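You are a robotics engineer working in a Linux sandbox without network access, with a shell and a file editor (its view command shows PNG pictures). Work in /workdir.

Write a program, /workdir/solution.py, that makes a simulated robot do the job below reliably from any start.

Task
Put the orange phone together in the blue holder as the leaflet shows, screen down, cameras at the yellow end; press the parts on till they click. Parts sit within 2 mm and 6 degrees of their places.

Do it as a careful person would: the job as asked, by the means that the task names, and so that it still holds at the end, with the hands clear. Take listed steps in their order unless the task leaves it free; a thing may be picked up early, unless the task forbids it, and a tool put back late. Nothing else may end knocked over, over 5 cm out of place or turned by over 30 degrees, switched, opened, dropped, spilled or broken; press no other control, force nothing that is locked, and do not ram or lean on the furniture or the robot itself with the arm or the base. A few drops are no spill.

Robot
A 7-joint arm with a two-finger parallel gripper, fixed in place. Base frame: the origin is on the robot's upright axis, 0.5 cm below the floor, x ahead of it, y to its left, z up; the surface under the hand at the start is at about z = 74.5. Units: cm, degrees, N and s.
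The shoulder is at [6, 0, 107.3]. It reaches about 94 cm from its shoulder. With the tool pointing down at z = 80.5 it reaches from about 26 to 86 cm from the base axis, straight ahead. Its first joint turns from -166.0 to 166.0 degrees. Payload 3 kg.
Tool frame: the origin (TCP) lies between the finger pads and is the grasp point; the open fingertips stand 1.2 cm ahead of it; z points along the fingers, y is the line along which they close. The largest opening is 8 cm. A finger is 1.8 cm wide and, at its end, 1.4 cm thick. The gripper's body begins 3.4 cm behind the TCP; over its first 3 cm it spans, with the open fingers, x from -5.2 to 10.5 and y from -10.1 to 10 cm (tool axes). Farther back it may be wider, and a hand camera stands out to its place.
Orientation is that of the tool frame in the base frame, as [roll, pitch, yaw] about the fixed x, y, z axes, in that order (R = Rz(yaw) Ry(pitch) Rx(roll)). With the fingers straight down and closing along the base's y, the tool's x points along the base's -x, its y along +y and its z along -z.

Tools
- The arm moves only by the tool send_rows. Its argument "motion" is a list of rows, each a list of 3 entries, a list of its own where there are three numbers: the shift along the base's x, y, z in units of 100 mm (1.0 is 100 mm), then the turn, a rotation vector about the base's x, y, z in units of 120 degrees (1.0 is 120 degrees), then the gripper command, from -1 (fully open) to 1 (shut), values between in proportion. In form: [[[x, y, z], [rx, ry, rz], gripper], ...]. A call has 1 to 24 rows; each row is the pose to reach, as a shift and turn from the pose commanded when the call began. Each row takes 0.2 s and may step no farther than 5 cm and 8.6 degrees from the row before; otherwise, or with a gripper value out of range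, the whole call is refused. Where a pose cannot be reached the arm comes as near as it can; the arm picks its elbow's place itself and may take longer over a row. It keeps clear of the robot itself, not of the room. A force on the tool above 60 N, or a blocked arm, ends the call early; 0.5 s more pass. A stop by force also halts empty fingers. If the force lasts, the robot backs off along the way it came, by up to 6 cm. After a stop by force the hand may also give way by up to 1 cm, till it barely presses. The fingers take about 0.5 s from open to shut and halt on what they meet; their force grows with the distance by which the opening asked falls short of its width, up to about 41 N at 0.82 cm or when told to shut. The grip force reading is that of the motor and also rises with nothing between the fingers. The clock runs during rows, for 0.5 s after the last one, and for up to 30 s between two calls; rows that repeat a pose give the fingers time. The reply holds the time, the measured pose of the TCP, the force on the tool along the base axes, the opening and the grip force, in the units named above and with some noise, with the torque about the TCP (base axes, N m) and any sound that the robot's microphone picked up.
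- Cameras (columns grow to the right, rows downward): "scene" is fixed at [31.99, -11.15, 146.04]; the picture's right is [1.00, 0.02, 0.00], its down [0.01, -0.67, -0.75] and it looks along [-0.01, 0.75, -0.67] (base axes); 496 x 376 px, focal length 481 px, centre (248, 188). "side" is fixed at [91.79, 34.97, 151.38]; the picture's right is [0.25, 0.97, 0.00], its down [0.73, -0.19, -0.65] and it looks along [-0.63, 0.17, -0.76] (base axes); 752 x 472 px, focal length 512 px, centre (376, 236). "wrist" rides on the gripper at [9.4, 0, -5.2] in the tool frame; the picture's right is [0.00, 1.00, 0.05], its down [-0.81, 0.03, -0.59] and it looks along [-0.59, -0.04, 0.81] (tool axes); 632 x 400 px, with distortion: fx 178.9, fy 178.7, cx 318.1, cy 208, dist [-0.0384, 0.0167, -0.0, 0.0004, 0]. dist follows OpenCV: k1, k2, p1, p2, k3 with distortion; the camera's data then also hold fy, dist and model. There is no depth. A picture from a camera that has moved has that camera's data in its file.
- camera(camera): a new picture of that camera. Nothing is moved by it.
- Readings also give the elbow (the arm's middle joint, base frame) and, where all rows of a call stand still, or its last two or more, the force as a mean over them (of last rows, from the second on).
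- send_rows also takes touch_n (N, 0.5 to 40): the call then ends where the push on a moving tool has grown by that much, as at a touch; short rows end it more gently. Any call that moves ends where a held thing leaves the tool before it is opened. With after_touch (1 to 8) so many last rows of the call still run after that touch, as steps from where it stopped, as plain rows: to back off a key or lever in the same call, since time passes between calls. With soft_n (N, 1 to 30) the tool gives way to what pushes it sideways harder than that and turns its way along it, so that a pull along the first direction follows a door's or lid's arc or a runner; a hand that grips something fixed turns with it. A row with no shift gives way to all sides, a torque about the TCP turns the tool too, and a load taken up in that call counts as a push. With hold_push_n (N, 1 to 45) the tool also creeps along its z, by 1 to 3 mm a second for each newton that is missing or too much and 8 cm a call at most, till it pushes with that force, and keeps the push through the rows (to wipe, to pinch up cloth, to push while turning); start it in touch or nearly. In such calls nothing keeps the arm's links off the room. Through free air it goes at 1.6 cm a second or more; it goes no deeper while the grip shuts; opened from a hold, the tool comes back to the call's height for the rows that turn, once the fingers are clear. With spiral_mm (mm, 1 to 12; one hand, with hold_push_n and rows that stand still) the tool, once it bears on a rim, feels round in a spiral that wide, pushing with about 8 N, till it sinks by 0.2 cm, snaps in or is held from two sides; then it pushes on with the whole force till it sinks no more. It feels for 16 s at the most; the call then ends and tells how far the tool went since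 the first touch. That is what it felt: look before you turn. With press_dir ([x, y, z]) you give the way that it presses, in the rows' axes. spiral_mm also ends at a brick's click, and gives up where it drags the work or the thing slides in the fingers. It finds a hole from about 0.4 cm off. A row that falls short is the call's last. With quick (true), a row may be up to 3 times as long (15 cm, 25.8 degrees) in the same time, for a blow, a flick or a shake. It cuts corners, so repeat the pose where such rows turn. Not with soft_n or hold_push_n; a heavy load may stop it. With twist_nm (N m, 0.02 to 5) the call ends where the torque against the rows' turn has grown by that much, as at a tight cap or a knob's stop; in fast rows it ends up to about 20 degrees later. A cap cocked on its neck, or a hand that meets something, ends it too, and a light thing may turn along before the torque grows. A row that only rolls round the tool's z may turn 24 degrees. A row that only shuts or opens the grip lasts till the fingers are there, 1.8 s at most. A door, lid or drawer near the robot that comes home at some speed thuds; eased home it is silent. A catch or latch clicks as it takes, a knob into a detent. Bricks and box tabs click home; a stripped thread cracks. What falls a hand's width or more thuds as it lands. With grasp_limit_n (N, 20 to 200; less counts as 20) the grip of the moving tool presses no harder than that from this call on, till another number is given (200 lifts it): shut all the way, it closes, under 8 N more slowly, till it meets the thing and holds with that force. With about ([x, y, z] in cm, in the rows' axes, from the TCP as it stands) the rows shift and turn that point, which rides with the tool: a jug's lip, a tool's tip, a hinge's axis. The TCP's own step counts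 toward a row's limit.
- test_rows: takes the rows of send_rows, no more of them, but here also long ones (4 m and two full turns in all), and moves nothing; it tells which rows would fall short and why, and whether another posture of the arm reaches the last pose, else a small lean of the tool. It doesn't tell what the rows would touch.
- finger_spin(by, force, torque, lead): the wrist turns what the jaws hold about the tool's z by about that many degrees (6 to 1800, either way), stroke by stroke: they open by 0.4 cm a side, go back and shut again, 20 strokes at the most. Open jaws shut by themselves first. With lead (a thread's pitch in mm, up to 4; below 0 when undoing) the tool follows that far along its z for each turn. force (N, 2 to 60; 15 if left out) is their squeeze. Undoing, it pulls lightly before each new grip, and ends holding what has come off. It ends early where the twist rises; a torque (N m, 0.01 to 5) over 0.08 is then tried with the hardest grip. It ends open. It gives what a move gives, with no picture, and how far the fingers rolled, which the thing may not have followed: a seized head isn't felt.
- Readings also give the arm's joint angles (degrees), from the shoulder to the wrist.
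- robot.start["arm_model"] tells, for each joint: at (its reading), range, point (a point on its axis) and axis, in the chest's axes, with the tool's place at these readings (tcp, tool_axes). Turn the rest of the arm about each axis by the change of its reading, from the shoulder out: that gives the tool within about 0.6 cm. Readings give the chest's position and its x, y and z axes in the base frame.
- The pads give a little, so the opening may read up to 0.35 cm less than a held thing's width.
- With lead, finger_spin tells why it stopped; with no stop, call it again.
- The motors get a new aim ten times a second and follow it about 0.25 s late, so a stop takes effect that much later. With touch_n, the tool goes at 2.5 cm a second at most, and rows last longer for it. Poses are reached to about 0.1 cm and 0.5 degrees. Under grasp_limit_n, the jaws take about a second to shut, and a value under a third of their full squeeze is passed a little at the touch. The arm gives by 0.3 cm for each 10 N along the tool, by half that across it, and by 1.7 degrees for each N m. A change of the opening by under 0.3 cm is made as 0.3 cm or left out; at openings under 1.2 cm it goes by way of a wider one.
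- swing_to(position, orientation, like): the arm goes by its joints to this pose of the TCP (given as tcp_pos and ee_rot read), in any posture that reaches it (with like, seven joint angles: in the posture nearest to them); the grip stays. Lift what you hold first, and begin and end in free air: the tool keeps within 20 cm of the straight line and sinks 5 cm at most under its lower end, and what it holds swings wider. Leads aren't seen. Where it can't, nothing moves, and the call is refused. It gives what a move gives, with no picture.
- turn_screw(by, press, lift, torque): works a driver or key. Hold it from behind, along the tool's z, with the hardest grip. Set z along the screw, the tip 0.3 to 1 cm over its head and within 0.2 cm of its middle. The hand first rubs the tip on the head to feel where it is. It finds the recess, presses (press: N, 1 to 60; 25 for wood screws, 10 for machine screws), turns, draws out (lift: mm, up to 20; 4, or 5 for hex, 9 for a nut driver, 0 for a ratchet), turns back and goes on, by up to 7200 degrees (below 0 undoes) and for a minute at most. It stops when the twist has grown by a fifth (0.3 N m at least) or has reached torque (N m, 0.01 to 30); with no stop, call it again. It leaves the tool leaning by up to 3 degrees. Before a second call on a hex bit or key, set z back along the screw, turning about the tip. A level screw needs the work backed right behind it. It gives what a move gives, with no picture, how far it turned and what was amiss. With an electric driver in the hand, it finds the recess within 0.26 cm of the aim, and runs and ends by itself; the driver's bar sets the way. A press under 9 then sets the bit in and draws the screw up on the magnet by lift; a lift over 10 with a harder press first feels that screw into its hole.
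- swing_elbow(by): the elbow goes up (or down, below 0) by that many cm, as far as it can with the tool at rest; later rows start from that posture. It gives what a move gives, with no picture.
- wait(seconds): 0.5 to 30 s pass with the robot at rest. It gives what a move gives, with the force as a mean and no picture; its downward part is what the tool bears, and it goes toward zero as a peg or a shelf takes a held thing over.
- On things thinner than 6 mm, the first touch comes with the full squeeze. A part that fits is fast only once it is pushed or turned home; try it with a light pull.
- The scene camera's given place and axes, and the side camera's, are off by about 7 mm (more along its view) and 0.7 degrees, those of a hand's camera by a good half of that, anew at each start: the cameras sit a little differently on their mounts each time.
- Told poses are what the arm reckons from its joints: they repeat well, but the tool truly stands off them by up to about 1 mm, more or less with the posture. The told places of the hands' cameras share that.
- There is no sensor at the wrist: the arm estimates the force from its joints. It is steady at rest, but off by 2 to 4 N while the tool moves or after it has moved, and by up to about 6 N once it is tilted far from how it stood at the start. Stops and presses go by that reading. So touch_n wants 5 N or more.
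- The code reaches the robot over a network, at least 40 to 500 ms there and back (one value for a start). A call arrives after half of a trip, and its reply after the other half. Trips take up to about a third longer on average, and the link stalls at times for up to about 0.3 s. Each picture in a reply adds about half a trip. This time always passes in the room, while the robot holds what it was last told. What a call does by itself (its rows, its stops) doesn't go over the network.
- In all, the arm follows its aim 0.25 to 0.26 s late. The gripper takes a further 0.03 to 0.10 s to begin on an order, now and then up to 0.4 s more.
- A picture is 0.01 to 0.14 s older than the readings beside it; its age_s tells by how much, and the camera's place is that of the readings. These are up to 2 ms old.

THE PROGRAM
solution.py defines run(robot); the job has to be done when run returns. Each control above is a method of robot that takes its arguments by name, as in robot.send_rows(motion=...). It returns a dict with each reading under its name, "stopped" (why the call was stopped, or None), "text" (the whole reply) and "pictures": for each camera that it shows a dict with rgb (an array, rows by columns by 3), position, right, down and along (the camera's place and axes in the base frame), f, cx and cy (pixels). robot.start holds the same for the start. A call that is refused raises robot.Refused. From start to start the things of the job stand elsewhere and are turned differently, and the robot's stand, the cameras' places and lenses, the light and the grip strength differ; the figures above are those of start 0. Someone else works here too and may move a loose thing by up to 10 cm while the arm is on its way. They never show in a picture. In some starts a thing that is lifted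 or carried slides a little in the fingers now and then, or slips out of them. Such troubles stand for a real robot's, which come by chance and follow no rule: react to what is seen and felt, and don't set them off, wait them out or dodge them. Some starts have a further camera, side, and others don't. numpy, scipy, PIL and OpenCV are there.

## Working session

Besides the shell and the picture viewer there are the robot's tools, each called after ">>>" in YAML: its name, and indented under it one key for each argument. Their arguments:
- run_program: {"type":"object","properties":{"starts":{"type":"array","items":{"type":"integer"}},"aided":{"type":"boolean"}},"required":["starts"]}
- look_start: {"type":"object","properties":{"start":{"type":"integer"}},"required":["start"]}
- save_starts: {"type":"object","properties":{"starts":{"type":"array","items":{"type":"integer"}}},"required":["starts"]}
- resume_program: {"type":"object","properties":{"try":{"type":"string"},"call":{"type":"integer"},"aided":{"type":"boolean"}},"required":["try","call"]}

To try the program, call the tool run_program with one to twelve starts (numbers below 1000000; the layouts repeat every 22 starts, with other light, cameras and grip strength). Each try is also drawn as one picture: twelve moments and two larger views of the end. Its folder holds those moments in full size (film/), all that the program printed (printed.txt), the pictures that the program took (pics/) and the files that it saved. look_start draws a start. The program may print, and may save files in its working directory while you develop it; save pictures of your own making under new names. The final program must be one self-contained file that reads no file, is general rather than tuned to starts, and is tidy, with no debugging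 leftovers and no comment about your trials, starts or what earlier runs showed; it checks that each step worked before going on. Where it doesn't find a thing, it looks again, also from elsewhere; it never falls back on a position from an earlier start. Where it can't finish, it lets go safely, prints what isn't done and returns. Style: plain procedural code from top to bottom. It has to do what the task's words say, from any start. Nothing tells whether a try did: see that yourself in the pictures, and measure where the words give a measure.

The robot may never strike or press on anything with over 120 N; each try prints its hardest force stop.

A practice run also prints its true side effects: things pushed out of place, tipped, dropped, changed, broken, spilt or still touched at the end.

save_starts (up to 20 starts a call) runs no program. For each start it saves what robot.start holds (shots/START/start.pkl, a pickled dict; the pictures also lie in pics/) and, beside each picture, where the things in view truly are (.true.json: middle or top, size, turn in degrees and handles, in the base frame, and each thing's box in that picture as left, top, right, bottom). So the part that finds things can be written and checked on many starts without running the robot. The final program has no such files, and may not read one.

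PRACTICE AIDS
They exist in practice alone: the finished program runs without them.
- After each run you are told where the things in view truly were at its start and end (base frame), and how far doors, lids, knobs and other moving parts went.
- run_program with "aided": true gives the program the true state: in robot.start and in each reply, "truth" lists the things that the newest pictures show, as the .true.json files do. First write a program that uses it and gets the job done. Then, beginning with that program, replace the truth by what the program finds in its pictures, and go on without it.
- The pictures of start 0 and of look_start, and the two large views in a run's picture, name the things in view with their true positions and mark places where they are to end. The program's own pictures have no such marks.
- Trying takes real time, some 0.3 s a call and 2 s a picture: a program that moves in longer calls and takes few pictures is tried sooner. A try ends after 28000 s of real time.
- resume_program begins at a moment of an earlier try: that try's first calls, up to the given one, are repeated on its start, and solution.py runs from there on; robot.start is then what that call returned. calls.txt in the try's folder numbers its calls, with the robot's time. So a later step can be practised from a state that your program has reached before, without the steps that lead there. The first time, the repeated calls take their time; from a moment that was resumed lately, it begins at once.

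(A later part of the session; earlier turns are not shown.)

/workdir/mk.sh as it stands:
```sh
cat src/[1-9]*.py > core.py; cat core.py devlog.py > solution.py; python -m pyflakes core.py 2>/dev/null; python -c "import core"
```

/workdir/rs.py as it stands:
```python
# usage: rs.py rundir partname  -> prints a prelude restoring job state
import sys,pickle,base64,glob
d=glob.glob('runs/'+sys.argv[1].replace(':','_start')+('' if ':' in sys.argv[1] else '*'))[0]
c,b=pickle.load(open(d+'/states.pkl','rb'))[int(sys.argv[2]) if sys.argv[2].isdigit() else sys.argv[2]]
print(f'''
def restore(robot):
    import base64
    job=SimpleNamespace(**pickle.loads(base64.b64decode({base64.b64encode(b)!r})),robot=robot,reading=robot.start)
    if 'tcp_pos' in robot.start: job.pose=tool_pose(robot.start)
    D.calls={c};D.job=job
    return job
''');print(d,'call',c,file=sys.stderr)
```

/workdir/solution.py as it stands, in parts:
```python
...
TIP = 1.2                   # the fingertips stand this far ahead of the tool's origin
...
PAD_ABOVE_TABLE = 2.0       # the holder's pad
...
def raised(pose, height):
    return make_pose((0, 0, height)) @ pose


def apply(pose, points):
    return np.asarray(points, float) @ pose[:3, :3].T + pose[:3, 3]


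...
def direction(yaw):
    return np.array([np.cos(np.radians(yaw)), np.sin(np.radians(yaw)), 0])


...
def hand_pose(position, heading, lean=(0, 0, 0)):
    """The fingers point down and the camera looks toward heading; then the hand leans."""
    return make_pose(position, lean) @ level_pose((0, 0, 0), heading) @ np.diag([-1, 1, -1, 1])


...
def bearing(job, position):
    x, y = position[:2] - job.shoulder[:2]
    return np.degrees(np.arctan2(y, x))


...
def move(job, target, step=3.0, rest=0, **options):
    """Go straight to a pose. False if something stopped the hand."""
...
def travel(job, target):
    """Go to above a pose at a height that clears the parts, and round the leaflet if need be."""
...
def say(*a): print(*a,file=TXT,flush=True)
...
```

```bash
cd /workdir && sh mk.sh && python rs.py 021:4 'screen frame' >> solution.py && cat >> solution.py <<'E'
def resume(robot):
    job=restore(robot);job.opening=1.5
    spot=apply(job.holder,(0,-18,-PAD_ABOVE_TABLE));b=bearing(job,spot);say(spot,b)
    h=b+90
    for a in (0,-20,-26,-32,-40,0,40,50,60,70,80,88):
        pose=hand_pose((0,0,0),h,a*direction(h+90));pose[:3,3]=spot-TIP*pose[:3,2]
        try: travel(job,pose)
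        except Trouble as t: say(a,t);break
        move(job,raised(pose,-1),step=.3,touch_n=7)
        say(a,'tip z %.2f'%(job.pose[2,3]-pose[2,3]),'cam z %.2f'%(apply(job.pose,job.camera)[2]-spot[2]),job.reading['contact_force'],job.reading['moment'],job.reading['joint angles'])
        if a in(-32,70): robot.camera(camera='side');robot.camera(camera='scene')
        move(job,raised(job.pose,5))
E
```

```text
runs/021_start4 call 72
```

```bash
cd /workdir && ls && wc -l src/* && cat mk.sh && tail -60 solution.py
```

```text
H.pkl
HP.pkl
a.py
b.py
ba.py
cal8.pkl
core.py
dev.py
devlog.py
ex1.py
ex2.py
ex3.py
exl.py
exl2.py
exlib.py
ld.py
meas.py
mk.sh
mont.py
pics
rs.py
runs
shots
sl.py
sm.py
so.py
solution.py
src
start0
sub.py
t1.py
t10.py
t11.py
t2.py
t3.py
t4.py
t5.py
t6.py
t7.py
t8.py
t9.py
tr.py
v
  131 src/1_head.py
   60 src/2_parts.py
   56 src/3_geom.py
  356 src/4_vision.py
  179 src/5_motion.py
  127 src/6_setup.py
  365 src/7_work.py
 1274 total
cat src/[1-9]*.py > core.py; cat core.py devlog.py > solution.py; python -m pyflakes core.py 2>/dev/null; python -c "import core"
def h_let_go(old,job):
    say('  letgo',D.calls,mm(job.phone[:3,:3].T@(job.pose-D.plan.put)[:3,3]),job.reading['contact_force']);old(job)
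@hook
def h_touch(old,job,*a):
    r=old(job,*a);say('  touch',D.calls,mm([r]),'lean %.0f'%tilt_of(job.pose));return r
@hook
def h_nudge(old,job,*a):
    say('  nudge',D.calls);old(job,*a)
_print=print
def print(*a,**k):
    _print(*a,**k)
    if not k: _print('  **',D.calls,*a,file=TXT,flush=True)
@hook
def h_wiggle(old,job,*a):
    z=job.pose[2,3];old(job,*a);say('  wiggle',a,mm([job.pose[2,3]-z]))
@hook
def h_fingertip_pose(old,*a):
    r=old(*a);D.z=r[2,3];D.fp=r;return r
@hook
def h_push(old,job,*a):
    D.tr='';z=job.pose[2,3];r=old(job,*a);say('  push',D.calls,D.tr,'| xy',mm(job.holder[:2,:2].T@(job.lowest-D.fp)[:2,3]));return r
@hook
def h_find(old,job,name):
    D.states[D.calls]=(D.calls,pickle.dumps({k:v for k,v in vars(job).items() if k not in('robot','reading')}));return old(job,name)
@hook
def h_mount(old,job,name):
    say('==',name,'call',D.calls,'t',job.reading['t']);D.states[name]=(D.calls,pickle.dumps({k:v for k,v in vars(job).items() if k not in('robot','reading')}))
    return old(job,name)
class Counting:
    def __init__(s,r): s.r=r;s.start=r.start;s.Refused=r.Refused
    def __getattr__(s,n):
        def f(**k):
            D.calls+=1;r=getattr(s.r,n)(**k)
            if n=='camera': D.truth={t['name']:t for t in r.get('truth') or []}
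            return r
        return f
@hook
def h_run(old,robot):
    try: (resume if 'resume' in globals() else old)(Counting(robot))
    finally: pickle.dump(LOG,open('log.pkl','wb'));pickle.dump(D.states,open('states.pkl','wb'));say('cpu',time.process_time())

def restore(robot):
    import base64
    job=SimpleNamespace(**pickle.loads(base64.b64decode(b'gASVaRAAAAAAAAB9lCiMBHBvc2WUjBZudW1weS5fY29yZS5tdWx0aWFycmF5lIwMX3JlY29uc3RydWN0lJOUjAVudW1weZSMB25kYXJyYXmUk5RLAIWUQwFilIeUUpQoSwFLBEsEhpRoBYwFZHR5cGWUk5SMAmY4lImIh5RSlChLA4wBPJROTk5K/////0r/////SwB0lGKJQ4AFpC6J4P7vv1yCETFYGpA/n1RUZRo4db9mZmZmZjZSQADIncWFFZA/qV8L5+/+7z807SqX/0NtPylcj8L1qDjAmyq0Vk5ydT+gHCGFU5hsPxcs83nW/++/rkfhehTOVUAAAAAAAAAAAAAAAAAAAAAAAAAAAAAAAAAAAAAAAADwP5R0lGKMB29wZW5pbmeUR0AgAAAAAAAAjApoZWxkX3dpZHRolEsAjAZjbGlja3OUSwCMCHNob3VsZGVylGgEaAdLAIWUaAmHlFKUKEsBSwOFlGgRiUMYCtejcD0KGEB7FK5H4XqEPzMzMzMz01pAlHSUYowGY2FtZXJhlGgEaAdLAIWUaAmHlFKUKEsBSwOFlGgRiUMYCheVcQuRIEAAyK/vDuDVP2AmgWq/vxHAlHSUYowKY29ycmVjdGlvbpRoBGgHSwCFlGgJh5RSlChLAUsESwSGlGgRiUOAAhUsto7/7z8ko8EihOY/P5XcNNeFQ4W/q3CWx8smyz/CfHvZHx9Bv+jmPE3z/+8/Daj1rDsvbL85EC6eNQfDP9//y6CcQoU/53DScjg6bD+L2iGMgv/vP4WRpuGUet8/AAAAAAAAAAAAAAAAAAAAAAAAAAAAAAAAAAAAAAAA8D+UdJRijA13aGl0ZV9iYWxhbmNllGgEaAdLAIWUaAmHlFKUKEsBSwOFlGgOjAJmNJSJiIeUUpQoSwNoEk5OTkr/////Sv////9LAHSUYolDDCAooz9uhZk/0FqYP5R0lGKMBXNjYWxllGgCjAZzY2FsYXKUk5RoEUMIZ10VYUsW7j+UhpRSlIwMY2xlYXJfaGVpZ2h0lGg7aBFDCHsUrkfhulNAlIaUUpSMB2xlYWZsZXSUaARoB0sAhZRoCYeUUpQoSwFLBEsEhpRoEYlDgO7I70jHy6o/EuALLDz83j8H8RG/EPPrv8EMW248ilVAHeYS7cX0778s+IiIX/uZPxfSboqyb6e/9GczKvf9M0AAAAAAAAAAAMU503fi/Os/76Dv7R4H3z+2JCqTggRUQAAAAAAAAAAAAAAAAAAAAAAAAAAAAAAAAAAAAAAAAPA/lHSUYowGaG9sZGVylGgEaAdLAIWUaAmHlFKUKEsBSwRLBIaUaBGJQ4AIOuTzafSNvxHQlqof/+8/AAAAAAAAAAAanevs/sdQQBHQlqof/++/CDrk82n0jb8AAAAAAAAAAA93LRiscydAAAAAAAAAAAAAAAAAAAAAAAEAAAAAAPA/rkfhehQOU0AAAAAAAAAAAAAAAAAAAAAAAAAAAAAAAAAAAAAAAADwP5R0lGKMBXBob25llGhNjAZwbGFjZXOUfZQojApiYWNrIHNoZWxslGgEaAdLAIWUaAmHlFKUKEsBSwRLBIaUaBGJQ4CkSTrqWiTEP3WoDQufmO+/4c6uQnVAkj+tiWLFtjBLQOhdzYsume8/csMg4R8rxD9eEdhvPDOGP0tIEXpTuzTA8SO4TPWri7+eHRaGqEaQP44laJw3/u8/xNPTD3beUkAAAAAAAAAAAAAAAAAAAAAAAAAAAAAAAAAAAAAAAADwP5R0lGKMDHNjcmVlbiBmcmFtZZRoBGgHSwCFlGgJh5RSlChLAUsESwSGlGgRiUOAairyBFOdwj83eaVraKjvv7P3roHEl4Y/G2b6c8ZVTUBY2xAa6KjvP58Ic5ednMI/Lk71Kbx2Zr8p+lZgRn0DwD8OBY+aKlI/4cSlrlorhz+Sj3OAeP/vPwPl4LeL4FJAAAAAAAAAAAAAAAAAAAAAAAAAAAAAAAAAAAAAAAAA8D+UdJRijA1jaGFyZ2luZyBjb2lslGgEaAdLAIWU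aAmHlFKUKEsBSwRLBIaUaBGJQ4DFBr4Uhi2pP3HPZAAT9u+/1mClF/wNXz9qiVnupvdOQPJYkHgG9u8/17bufnEuqT+ywkWPS45vP0g6kspELijAFVIK5wAkcL+QsS0VzOlbP0LGgKzs/+8/ZjPrOYHiUkAAAAAAAAAAAAAAAAAAAAAAAAAAAAAAAAAAAAAAAADwP5R0lGKMB2JhdHRlcnmUaARoB0sAhZRoCYeUUpQoSwFLBEsEhpRoEYlDgP8o5ScHGOA/CgfNDXeo67+Ke6S0YKpxP5wIalRCyEpA6DF5DX6o6z/FnzRWHBjgPzmLq/QsyVo/ser64mXTJsC/dBtwYFhtv/gNHqgxzWc/FTdZsen/7z8mnJdPPdRSQAAAAAAAAAAAAAAAAAAAAAAAAAAAAAAAAAAAAAAAAPA/lHSUYowKZmxleCBzdHJpcJRoBGgHSwCFlGgJh5RSlChLAUsESwSGlGgRiUOAmjHKpIjX0D/CSHc81t7uv+zLk4mvd4S//cYfPXrITUCs84BVPd/uPwyxrmSv19A/b8dvXvljOj8K1+uaZvw+QDHCGC3oXGI/iSVmz4z2g79gKPQYl//vPzW0YGUX6VJAAAAAAAAAAAAAAAAAAAAAAAAAAAAAAAAAAAAAAAAA8D+UdJRijAtsb3Vkc3BlYWtlcpRoBGgHSwCFlGgJh5RSlChLAUsESwSGlGgRiUOAwNPeFxQKxL/T8mV+9prvvxiVI/+FF2K/gJ1Jk/GwUEDjH2SS+5rvPwhrYuoKCsS/jgnUGFOoRb+VXAKqy/NBQNn1lzwgHzQ/+ct6oWm3Yr8Qa3ht+v/vP6DnrrVV5VJAAAAAAAAAAAAAAAAAAAAAAAAAAAAAAAAAAAAAAAAA8D+UdJRijA1oZWF0IHNwcmVhZGVylGgEaAdLAIWUaAmHlFKUKEsBSwRLBIaUaBGJQ4A5NpaZcSTZPybz4+lgbe2/bkEfn1bYVT+k+dw/xYJMQNNJ2Npfbe0/3LM8HHgk2T/8TEHgKvpTP4QKGdO/sEhALQPzA/TzWr/fTBnTP3tIP63zs5P8/+8/B6fwRwTnUkAAAAAAAAAAAAAAAAAAAAAAAAAAAAAAAAAAAAAAAADwP5R0lGKMD3ZpYnJhdGlvbiBtb3RvcpRoBGgHSwCFlGgJh5RSlChLAUsESwSGlGgRiUOA01UvNf//7z+u+SYA/HnUvpj8Azlwe0y/Uu0AKV99T0AA3uTrMxLUPtCtrPz//+8/Qp8sYoImHb8sjfwBySZIQF5LgWBxe0w/FE0ENDomHT+yOd8x///vP5ub98aI6FJAAAAAAAAAAAAAAAAAAAAAAAAAAAAAAAAAAAAAAAAA8D+UdJRijBJmaW5nZXJwcmludCByZWFkZXKUaARoB0sAhZRoCYeUUpQoSwFLBEsEhpRoEYlDgKGVUGCp+O8/E7YVLf+npT8RsUbqbolVP+AP9lnQ8ktAPzB+JZqopb9HGoFUnPjvP8Dc2Yp5ZW4/p0NH/s+3RUCBjUxOMPJSv65zU2Ae026/6w5jwO//7z8s9o28jeVSQAAAAAAAAAAAAAAAAAAAAAAAAAAAAAAAAAAAAAAAAPA/lHSUYowIZWFycGllY2WUaARoB0sAhZRoCYeUUpQoSwFLBEsEhpRoEYlDgMgwhdCAf8Y/qCukbHeA77/d/GVENBslP6lgxzCGb0tAEpCTUHeA7z+bSEoygH/GP4uvJgryxzm/RCms3rXsQkC/+oLqWIY3PyQZUQEu1y0/+4J/z///7z/7pRE8XOlSQAAAAAAAAAAAAAAAAAAAAAAAAAAAAAAAAAAAAAAAAPA/lHSUYowKbGVucyBjb3ZlcpRoBGgHSwCFlGgJh5RSlChLAUsESwSGlGgRiUOAdS11EP51wb/IO2u5abPvvz6p9sjrJ1c/t6Dh5NDgUED8omjWa7PvP+eL+YT8dcG/j9GvK+CqLT9tvwyM+I9EQMM713fMegC/rIRxHQNyVz9dsgza/f/vPyg+EM6m5VJAAAAAAAAAAAAAAAAAAAAAAAAAAAAAAAAAAAAAAAAA8D+UdJRijAptYWluIGJvYXJklGgEaAdLAIWUaAmHlFKUKEsBSwRLBIaUaBGJQ4BwYC5upOaNv/LIZND9/u+/I6anIf+Ldz9H1qhr9uVKQK/pgTKZ/u8/AhU6pkIIjr9meYNVDheHv8gn11Xk7jlABdW6r4ZChz/eO2qRXN52PwQYVw1Y/+8/56oPfFLkUkAAAAAAAAAAAAAAAAAAAAAAAAAAAAAAAAAAAAAAAADwP5R0lGKMDW1lbW9yeSBtb2R1bGWUaARoB0sAhZRoCYeUUpQoSwFLBEsEhpRoEYlDgNnqg4wMOMI/oHEmT5es77//giclxh5GP/hgPwJtLVFAn0qu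ypes7z/afJowDDjCP7S1bmpQKx2/DyR3WdCaR0CzEF5SaXntPsgbH+75aUY/IbdZgv//7z+1X5rPNuVSQAAAAAAAAAAAAAAAAAAAAAAAAAAAAAAAAAAAAAAAAPA/lHSUYowMc21hbGwgY2FtZXJhlGgEaAdLAIWUaAmHlFKUKEsBSwRLBIaUaBGJQ4CIWHlae1nFPwpq+ts+je+/TQagy1QnC79Upx/fy95OQFeGD9c+je8/wzauRXtZxT+r5SkQhkskP79zPgLkJ0VAgd76qeLgIr8EjF2EIigUv5oe2Pj//+8/WhZ42ITnUkAAAAAAAAAAAAAAAAAAAAAAAAAAAAAAAAAAAAAAAADwP5R0lGKMDGNoYXJnZSBib2FyZJRoBGgHSwCFlGgJh5RSlChLAUsESwSGlGgRiUOAbY67R2GWxj9wvgd9aH/vv9RsmhQO1Wc/b8kSHWqmT0AnIIe6bX/vP7wZWK8olsY/oOGbnPjwY79kogv6+Gs4QDnEY0iF2F4/YPOFMiX6aj+CJ3bp8P/vPxbSrq+P51JAAAAAAAAAAAAAAAAAAAAAAAAAAAAAAAAAAAAAAAAA8D+UdJRijAxsYXJnZSBjYW1lcmGUaARoB0sAhZRoCYeUUpQoSwFLBEsEhpRoEYlDgOnUWDXnXt8/Nuh4HE7k679Jda/gSj5wPxf++aQjS05AHKNH9Ffk6z+OxlnbA1/fP5RBq2LlLk4/i+S+30OLQkD4V9bDTYBmvz+NFw8Rnmg/GGqxnu7/7z+LQpzzY+VSQAAAAAAAAAAAAAAAAAAAAAAAAAAAAAAAAAAAAAAAAPA/lHSUYnWMBXBvc3RzlH2UKGhUaFdoW2heaGJoZWhpaGxocGhzaHdoemh+aIFohWiIaIxoj2iTaJZommidaKFopGioaKtor2iyaLZouWi9aMB1jAdtb3VudGVklF2UjAZsb3dlc3SUaARoB0sAhZRoCYeUUpQoSwFLBEsEhpRoEYlDgI/rHB7A/++/Z900lPuRfD9WSBM9yrFsP1yPwvUobFBA92PXX1aYfD/L4vzJyf/vP8IxPkMMMlw/7FG4HoVrJ0DKo3E1bZhsv+xfVaVkmFw/rbGAB/D/7797FK5H4VpTQAAAAAAAAAAAAAAAAAAAAAAAAAAAAAAAAAAAAAAAAPA/lHSUYnUu')),robot=robot,reading=robot.start)
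    if 'tcp_pos' in robot.start: job.pose=tool_pose(robot.start)
    D.calls=72;D.job=job
    return job

def resume(robot):
    job=restore(robot);job.opening=1.5
    spot=apply(job.holder,(0,-18,-PAD_ABOVE_TABLE));b=bearing(job,spot);say(spot,b)
    h=b+90
    for a in (0,-20,-26,-32,-40,0,40,50,60,70,80,88):
        pose=hand_pose((0,0,0),h,a*direction(h+90));pose[:3,3]=spot-TIP*pose[:3,2]
        try: travel(job,pose)
        except Trouble as t: say(a,t);break
        move(job,raised(pose,-1),step=.3,touch_n=7)
        say(a,'tip z %.2f'%(job.pose[2,3]-pose[2,3]),'cam z %.2f'%(apply(job.pose,job.camera)[2]-spot[2]),job.reading['contact_force'],job.reading['moment'],job.reading['joint angles'])
        if a in(-32,70): robot.camera(camera='side');robot.camera(camera='scene')
        move(job,raised(job.pose,5))
```

>>> resume_program:
  try: "021_start4"
  call: 72
  aided: true

```text
start 4: the program ran to its end; ended at 226 s after 45 calls; force stops 0; side effects: none; picture: runs/022_start4/film.png
truly, at the start (base frame, cm): screen frame middle [58.6, -2.4, 75.9], turned 82.0 degrees; orange flex strip middle [59.4, 31.1, 75.9], turned -105.0 degrees; green main board middle [53.7, 26.1, 75.7], turned 91.0 degrees; blue charge board middle [63.2, 24.5, 75.8], turned 82.0 degrees; black earpiece middle [54.8, 37.9, 75.8], turned 80.0 degrees; silver memory module middle [68.7, 47.2, 75.7], turned -97.0 degrees; copper heat spreader middle [57.0, 49.4, 75.7], turned 66.0 degrees; large black camera middle [60.4, 37.1, 75.8], turned 65.0 degrees; small gold camera middle [61.7, 42.4, 75.8], turned 80.0 degrees; round vibration motor middle [62.9, 48.3, 75.8], turned 91.0 degrees; white loudspeaker middle [66.7, 36.0, 75.8], turned 99.0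 degrees; yellow-edged battery middle [53.5, -11.4, 75.8], turned 60.0 degrees; charging coil middle [61.9, -12.1, 75.8], turned 87.0 degrees; orange back shell middle [54.5, -20.6, 75.9], turned 81.0 degrees; lens cover middle [67.4, 41.2, 75.8], turned 98.0 degrees; round fingerprint reader middle [55.8, 43.5, 75.7], turned -100.0 degrees
truly, at the end (base frame, cm): screen frame middle [59.1, -1.1, 75.9], turned 96.0 degrees; orange flex strip middle [59.4, 31.1, 75.9], turned -105.0 degrees; green main board middle [53.7, 26.1, 75.7], turned 91.0 degrees; blue charge board middle [63.2, 24.5, 75.8], turned 82.0 degrees; black earpiece middle [54.8, 37.9, 75.8], turned 80.0 degrees; silver memory module middle [68.7, 47.2, 75.7], turned -97.0 degrees; copper heat spreader middle [57.0, 49.4, 75.7], turned 66.0 degrees; large black camera middle [60.4, 37.1, 75.8], turned 65.0 degrees; small gold camera middle [61.7, 42.4, 75.8], turned 80.0 degrees; round vibration motor middle [62.9, 48.3, 75.8], turned 91.0 degrees; white loudspeaker middle [66.7, 36.0, 75.8], turned 99.0 degrees; yellow-edged battery middle [53.5, -11.4, 75.8], turned 60.0 degrees; charging coil middle [61.9, -12.1, 75.8], turned 87.0 degrees; orange back shell middle [54.5, -20.6, 75.9], turned 81.0 degrees; lens cover middle [67.4, 41.2, 75.8], turned 98.0 degrees; round fingerprint reader middle [55.8, 43.5, 75.7], turned -100.0 degrees
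```

```bash
cd /workdir && cat runs/022*/log.txt; ls runs/022*/pics | tail; cat src/1_head.py src/2_parts.py src/3_geom.py
```

```text
[49.12685989 11.98919645 74.22      ] 15.526937177165218
0 tip z -0.09 cam z 5.56 [-1.3, -0.3, 2.1] [0.08, 0.13, -0.1] [2.4, 26.0, 9.0, 143.6, -21.1, 11.2, -74.2]
-20 tip z 0.19 cam z 2.66 [-0.9, 0.9, -0.1] [0.12, -0.19, 0.14] [-28.0, 31.7, 34.9, 142.9, 8.2, 14.7, -110.1]
-26 tip z 0.26 cam z 1.70 [-1.1, 1.1, -0.9] [0.05, 0.1, 0.03] [-35.4, 34.8, 40.0, 141.7, 11.8, 17.8, -116.4]
-32 tip z 0.73 cam z 1.33 [-2.1, 1.6, 4.1] [-0.71, -0.27, -0.13] [-40.8, 36.8, 43.6, 141.0, 14.2, 20.4, -120.4]
-40 tip z 2.61 cam z 1.73 [-1.5, 1.2, 3.2] [-0.29, -0.26, -0.05] [-49.5, 39.1, 49.2, 139.6, 17.5, 28.0, -125.7]
0 tip z -0.13 cam z 5.49 [-1.9, 2.7, 1.4] [-0.39, -0.13, 0.26] [-1.1, 26.3, 11.6, 143.4, -25.2, 11.8, -71.5]
40 tip z 0.48 cam z 10.14 [-1.5, 1.1, 0.9] [-0.1, -0.03, 0.42] [25.5, 29.4, 1.1, 133.2, -61.8, 46.7, -23.8]
50 tip z 0.58 cam z 10.55 [-2.3, 1.0, 1.1] [0.18, -0.03, 0.15] [29.6, 32.8, 1.4, 129.8, -63.0, 57.2, -19.9]
60 tip z 1.54 cam z 11.53 [-1.0, 0.9, 2.5] [0.26, -0.02, 0.0] [33.4, 35.8, 1.5, 126.6, -63.2, 67.6, -17.9]
70 tip z 2.85 cam z 12.56 [-2.2, 1.8, 3.2] [0.51, 0.04, 0.27] [37.2, 39.2, 1.1, 123.2, -63.1, 78.1, -16.2]
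80 tip z 3.99 cam z 13.14 [-1.5, 1.0, 2.5] [0.16, -0.02, 0.3] [40.6, 43.2, 0.3, 119.5, -63.0, 87.5, -15.5]
88 tip z 4.91 cam z 13.38 [0.0, 1.6, 1.9] [0.28, -0.13, 0.17] [43.3, 46.9, -0.8, 116.6, -63.4, 95.0, -15.2]
cpu 0.48372597
091_wrist.json
091_wrist.png
108_side.json
108_side.png
109_scene.json
109_scene.png
135_side.json
135_side.png
136_scene.json
136_scene.png
"""Put the orange phone together in the blue holder, in the order of the leaflet.

Lengths are in cm, angles in degrees, forces in N. A pose is a 4 x 4 matrix.
"""
from collections import namedtuple
from functools import lru_cache
from itertools import product
from types import SimpleNamespace

import cv2
import numpy as np
from scipy import fft
from scipy.optimize import least_squares
from scipy.spatial.transform import Rotation

# ---------------------------------------------------------------------------
# What the things look like
# ---------------------------------------------------------------------------
# A drawing is a list of level patches at nominal size, painted in order; the first is the
# outline. x runs across the phone, y toward its camera end, z up from the part's underside.
# A patch with a wall is the top of a block that high. Only sharp patches are used to measure.

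Patch = namedtuple("Patch", "x y width length radius z colour wall sharp", defaults=(0, True))

BLACK, DARK, GREY, STEEL, WHITE = ((v, v, v) for v in (25, 50, 100, 140, 205))
GREEN, BLUE, NAVY = (50, 105, 60), (40, 70, 135), (25, 30, 75)
GOLD, YELLOW, AMBER = (190, 155, 70), (205, 175, 25), (200, 135, 20)
ORANGE, COPPER, RED = (205, 100, 25), (190, 115, 65), (185, 45, 35)


def disc(x, y, diameter, z, colour, wall=0, sharp=True):
    return Patch(x, y, diameter, diameter, diameter / 2, z, colour, wall, sharp)


def socket(x, y, width, length):
    """A socket of the main board: bright rim, dark floor and gold contact."""
    return [Patch(x, y, width + 0.3, length + 0.3, 0, 0.3, STEEL, sharp=False),
            Patch(x, y, width + 0.1, length + 0.1, 0, 0.24, DARK, sharp=False),
            Patch(x, y, 0.58 * width, 0.16, 0, 0.24, GOLD)]


DRAWINGS = {
    "holder": (
        Patch(0, 0, 8.7, 17.8, 0.8, -1.5, BLUE, 0.6, False),
        Patch(0, 8.25, 7.6, 0.9, 0.2, -1.5, YELLOW, sharp=False),
        disc(-4.78, 0, 0.76, -1.78, WHITE),
        disc(4.78, 0, 0.76, -1.78, WHITE),
        Patch(0, 0, 4.48, 12.8, 0.3, 0, DARK),
        Patch(0, 7.2, 4.0, 0.7, 0, 0.5, YELLOW, sharp=False)),
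    "screen frame": (
        Patch(0, 0, 6.0, 13.6, 0.9, 0.4, DARK, 0.4, False),
        Patch(0, 0, 5.65, 13.15, 0.8, 0.4, STEEL, sharp=False),
        Patch(0, -1.08, 5.5, 6.1, 0, 0.6, DARK, sharp=False),
        Patch(0, -1.08, 5.65, 4.2, 0, 0.4, STEEL, sharp=False),
        Patch(0, -1.08, 5.2, 5.8, 0, 0.4, GREY, sharp=False),
        Patch(-1.65, -1.08, 1.515, 5.225, 0, 0.4, WHITE),
        Patch(1.65, -1.08, 1.515, 5.225, 0, 0.4, WHITE),
        Patch(0, -1.08, 1.17, 5.86, 0, 0.4, DARK),
        Patch(-0.95, 3.94, 1.8, 1.92, 0.2, 0.4, COPPER),
        disc(1.055, 5.66, 0.43, 0.4, DARK)),
    "charge board": (
        Patch(0, 0, 5.4, 2.2, 0.5, 0.24, BLUE, 0.24),
        disc(-1.525, -0.27, 1.5, 0.34, STEEL),
        disc(-1.525, -0.27, 1.3, 0.34, BLUE),
        Patch(1.56, -0.28, 1.9, 1.7, 0, 0.34, STEEL, sharp=False),
        Patch(1.56, -0.28, 1.7, 1.5, 0, 0.34, BLUE, sharp=False),
        Patch(0, 0.65, 1.4, 0.65, 0, 0.3, NAVY, sharp=False),
        Patch(0, 0.65, 0.72, 0.16, 0, 0.24, GOLD),
        Patch(0, -0.77, 0.85, 0.65, 0, 0.57, STEEL, sharp=False)),
    "main board": (
        Patch(0, 0, 5.4, 4.4, 0.5, 0.24, GREEN, 0.24),
        *socket(-1.72, 1.22, 1.3, 1.3), *socket(-0.15, 1.22, 1.1, 1.1),
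        *socket(1.68, 1.22, 1.5, 0.9), *socket(-1.11, -0.5, 2.4, 1.4),
        *socket(1.415, -0.5, 1.6, 1.4),
        Patch(0, -1.8, 1.45, 0.7, 0, 0.3, BLACK, sharp=False),
        Patch(0, -1.8, 0.72, 0.16, 0, 0.24, GOLD)),
    "flex strip": (
        Patch(0, 0, 1.1, 6.0, 0, 0.06, AMBER),
        Patch(0, 3.2, 1.1, 0.5, 0, 0.7, AMBER, sharp=False),
        Patch(0, -3.2, 1.1, 0.5, 0, 0.7, AMBER, sharp=False),
        Patch(0, 3.65, 1.24, 0.5, 0, 0.72, STEEL, 0.3),
        Patch(0, -3.65, 1.24, 0.5, 0, 0.72, STEEL, 0.3)),
    "earpiece": (
        Patch(0, 0, 1.5, 0.9, 0, 0.42, BLACK, 0.42),
        Patch(0, 0, 1.22, 0.58, 0.24, 0.44, WHITE),
        Patch(0, 0, 0.9, 0.36, 0, 0.44, STEEL, sharp=False)),
    "memory module": (
        Patch(0, 0, 1.6, 1.4, 0, 0.36, STEEL, 0.36),
        *[Patch(x, y, 0.11, 0.3, 0, 0.36, BLACK) for x in (-0.4, 0, 0.4) for y in (-0.3, 0.3)]),
    "heat spreader": (
        Patch(0, 0, 2.4, 1.4, 0, 0.3, COPPER, 0.3),),
    "small camera": (
        Patch(0, 0, 1.1, 1.1, 0, 0.42, STEEL, 0.42, False),
        Patch(0, 0, 1.0, 1.0, 0.1, 0.46, GOLD),
        disc(0, 0, 0.68, 0.58, BLACK, 0.12),
        disc(0, 0, 0.45, 0.6, NAVY, sharp=False)),
    "large camera": (
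        Patch(0, 0, 1.3, 1.3, 0, 0.42, STEEL, 0.42, False),
        Patch(0, 0, 1.2, 1.2, 0.15, 0.46, DARK),
        disc(0, 0, 0.6, 0.6, NAVY)),
    "loudspeaker": (
        Patch(0, 0, 1.6, 1.4, 0, 0.48, WHITE, 0.48),
        Patch(0, 0, 1.24, 1.04, 0.31, 0.5, DARK),
        Patch(0, 0, 0.81, 0.62, 0.28, 0.52, STEEL)),
    "vibration motor": (
        disc(0, 0, 1.2, 0.42, STEEL, 0.42, False),
        disc(0, 0, 0.9, 0.45, RED)),
    "battery": (
        Patch(0, 0, 5.2, 5.8, 0, 0.56, YELLOW, 0.56),
        Patch(0, -0.085, 5.2, 5.2, 0, 0.56, WHITE),
        *[Patch(*mark, 0, 0.56, STEEL, sharp=False) for mark in (
            (0.3, -2.1, 0.85, 0.7), (1.55, -1.92, 0.8, 0.8), (0, 0.58, 2.4, 0.3),
            (-1.85, 0.58, 0.7, 0.4), (-1.45, 2.2, 1.4, 0.2), (1.35, 2.2, 1.4, 0.2))]),
    "charging coil": (
        Patch(0, 0, 5.56, 4.0, 0.1, 0.44, BLACK),
        disc(0, 0, 3.52, 0.45, COPPER),
        disc(0, 0, 1.45, 0.45, BLACK)),
    "back shell": (
        Patch(0, 0, 6.0, 13.6, 0.9, 1.15, ORANGE, 1.0),
        Patch(-0.99, 5.52, 3.0, 1.45, 0.3, 1.15, DARK),
        disc(0, 2.55, 1.0, 1.15, GREY)),
    "fingerprint reader": (
        disc(0, 0, 1.4, 0.36, STEEL, 0.2, False),
        disc(0, 0, 1.12, 0.38, BLACK)),
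    "lens cover": (
        Patch(0, 0, 3.5, 2.0, 0.5, 0.38, BLACK, 0.22),
        *[disc(x, 0, d, 0.41, colour) for x in (-0.785, 0.785)
          for d, colour in ((1.02, STEEL), (0.83, NAVY))]),
}
HOLDER_STOPS = (*[Patch(x, y, 0.6, 1.3, 0, 0.5, BLUE) for x in (-3.4, 3.4) for y in (-5, 5)],
                Patch(0, -7.2, 4.0, 0.7, 0, 0.5, BLUE))

# ---------------------------------------------------------------------------
# How they go together
# ---------------------------------------------------------------------------
# The parts in the order of the leaflet, at nominal size.
#   seat     its place in the phone
#   period   the turn after which it is the same again
#   grip     y and z of the fingertips on it; they always close across the phone
#   lift     how far above the seat it is let go, where neighbours are under the fingers
#   presses  x, y and z of the spots at which it is pressed home, and the opening for that
#   catch    whether it clicks; the others just lie in their seats

Part = namedtuple("Part", "seat period grip lift presses catch", defaults=(True,))

PARTS = {
    "screen frame": Part((0, 0, 0), 360, (-0.6, 0), 0, [(0, -0.6, 0.4, 0)], False),
    "charge board": Part((0, -5.35, 0.4), 360, (0, 0), 0.14, [(0, 0, 0.34, 1.5)]),
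    "main board": Part((0, 4.25, 0.4), 360, (-1.0, 0), 0, [(0, 0, 0.38, 0)]),
    "flex strip": Part((0, -1.125, 0.4), 180, (3.5, 0.42), 0,
                       [(0, 3.65, 0.73, 0), (0, -3.65, 0.73, 0)], False),
    "earpiece": Part((1.68, 5.47, 0.64), 180, (0, 0.12), 0, [(0, 0, 0.46, 0)]),
    "memory module": Part((1.415, 3.75, 0.64), 180, (0.1, 0.1), 0, [(0, 0.1, 0.4, 0)]),
    "heat spreader": Part((-1.11, 3.75, 0.64), 180, (0.1, 0.08), 0.35, [(0, 0.1, 0.33, 0)]),
    "large camera": Part((-1.72, 5.47, 0.64), 90, (0.1, 0.13), 0, [(-0.1, 0, 0.6, 0)]),
    "small camera": Part((-0.15, 5.47, 0.64), 90, (0.1, 0.16), 0.47, [(0.4, 0, 0.6, 0)]),
    "loudspeaker": Part((1.56, -5.63, 0.64), 180, (-0.4, 0.2), 0.17, [(0.3, -0.15, 0.52, 0)]),
    "vibration motor": Part((-1.525, -5.62, 0.64), 1, (-0.4, 0.16), 0.21, [(-0.35, -0.2, 0.45, 0)]),
    "battery": Part((0, -1.1, 0.5), 360, (0, 0.08), 0, [(0, 0, 0.56, 0)]),
    "charging coil": Part((0, -1.1, 0.75), 180, (0, 0.04), 0, [(0, 0, 0.44, 0)]),
    "back shell": Part((0, 0, 0.3), 360, (-0.6, 0.2), 0, [(0, 0, 1.15, 0)]),
    "fingerprint reader": Part((0, 2.58, 1.33), 1, (0, 0.12), 0, [(0, 0, 0.42, 0)]),
    "lens cover": Part((-0.97, 5.52, 1.33), 180, (0, 0.12), 0, [(0, 0, 0.44, 0)]),
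}

# ---------------------------------------------------------------------------
# The robot and the workplace
# ---------------------------------------------------------------------------

TIP = 1.2                   # the fingertips stand this far ahead of the tool's origin
FINGER_HALF_WIDTH = 0.9
FULL_OPENING = 8.0

HAND_CORNERS = np.array([(x, side * y, z) for side in (-1, 1) for x, y, z in (
    (0.9, 5.4, TIP), (-0.9, 5.4, TIP), (2.2, 10.1, -3.4), (-2.2, 10.1, -3.4),
    (-5.2, 3, -3.4), (11.5, 2.5, -3.4), (13.5, 2.5, -6))])
HAND_UNDERSIDE = np.array([(x, y, -3.2) for x in range(-5, 12) for y in range(-10, 11)
                           if min(abs(x), abs(y)) <= 2])
HAND_LENGTH, WRIST_OFFSET = 21.0, 8.8
ARM_SPAN = (30, 71.0)       # from shoulder to wrist, short of fully bent and fully stretched
WRIST_RANGE = (-112, 202)
LEAFLET_HALF_WIDTH = 27
SURE = 0.6                  # the confidence from which a close look counts as having found a part
FIRM_PUSH, LIGHT_PUSH = 48, 12
TABLE_HEIGHT = 74.3         # roughly; the true height is felt
PAD_ABOVE_TABLE = 2.0       # the holder's pad
POSTS_ABOVE_TABLE = 1.4     # the posts on which the parts are laid out


class Trouble(Exception):
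    """A step did not work."""


# ---------------------------------------------------------------------------
# Geometry
# ---------------------------------------------------------------------------

def make_pose(position=(0, 0, 0), turn=(0, 0, 0)):
    """The pose at this position, turned by this rotation vector."""
    pose = np.eye(4)
    pose[:3, :3] = Rotation.from_rotvec(np.radians(turn)).as_matrix()
    pose[:3, 3] = position
    return pose


def level_pose(position, yaw=0):
    return make_pose(position, (0, 0, yaw))


def raised(pose, height):
    return make_pose((0, 0, height)) @ pose


def apply(pose, points):
    return np.asarray(points, float) @ pose[:3, :3].T + pose[:3, 3]


def relative(base, pose):
    return np.linalg.inv(base) @ pose


def turn_between(start, end):
    return np.degrees(Rotation.from_matrix(end[:3, :3] @ start[:3, :3].T).as_rotvec())


def yaw_of(pose):
    return np.degrees(np.arctan2(pose[1, 0], pose[0, 0]))


def tilt_of(pose):
    return np.degrees(np.arccos(min(1, abs(pose[2, 2]))))


def wrap(angle, period=360):
    return (angle + period / 2) % period - period / 2


def direction(yaw):
    return np.array([np.cos(np.radians(yaw)), np.sin(np.radians(yaw)), 0])


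def unit(vectors):
    return vectors / (np.linalg.norm(vectors, axis=-1, keepdims=True) + 1e-9)


def first(items):
    return items[0]
```

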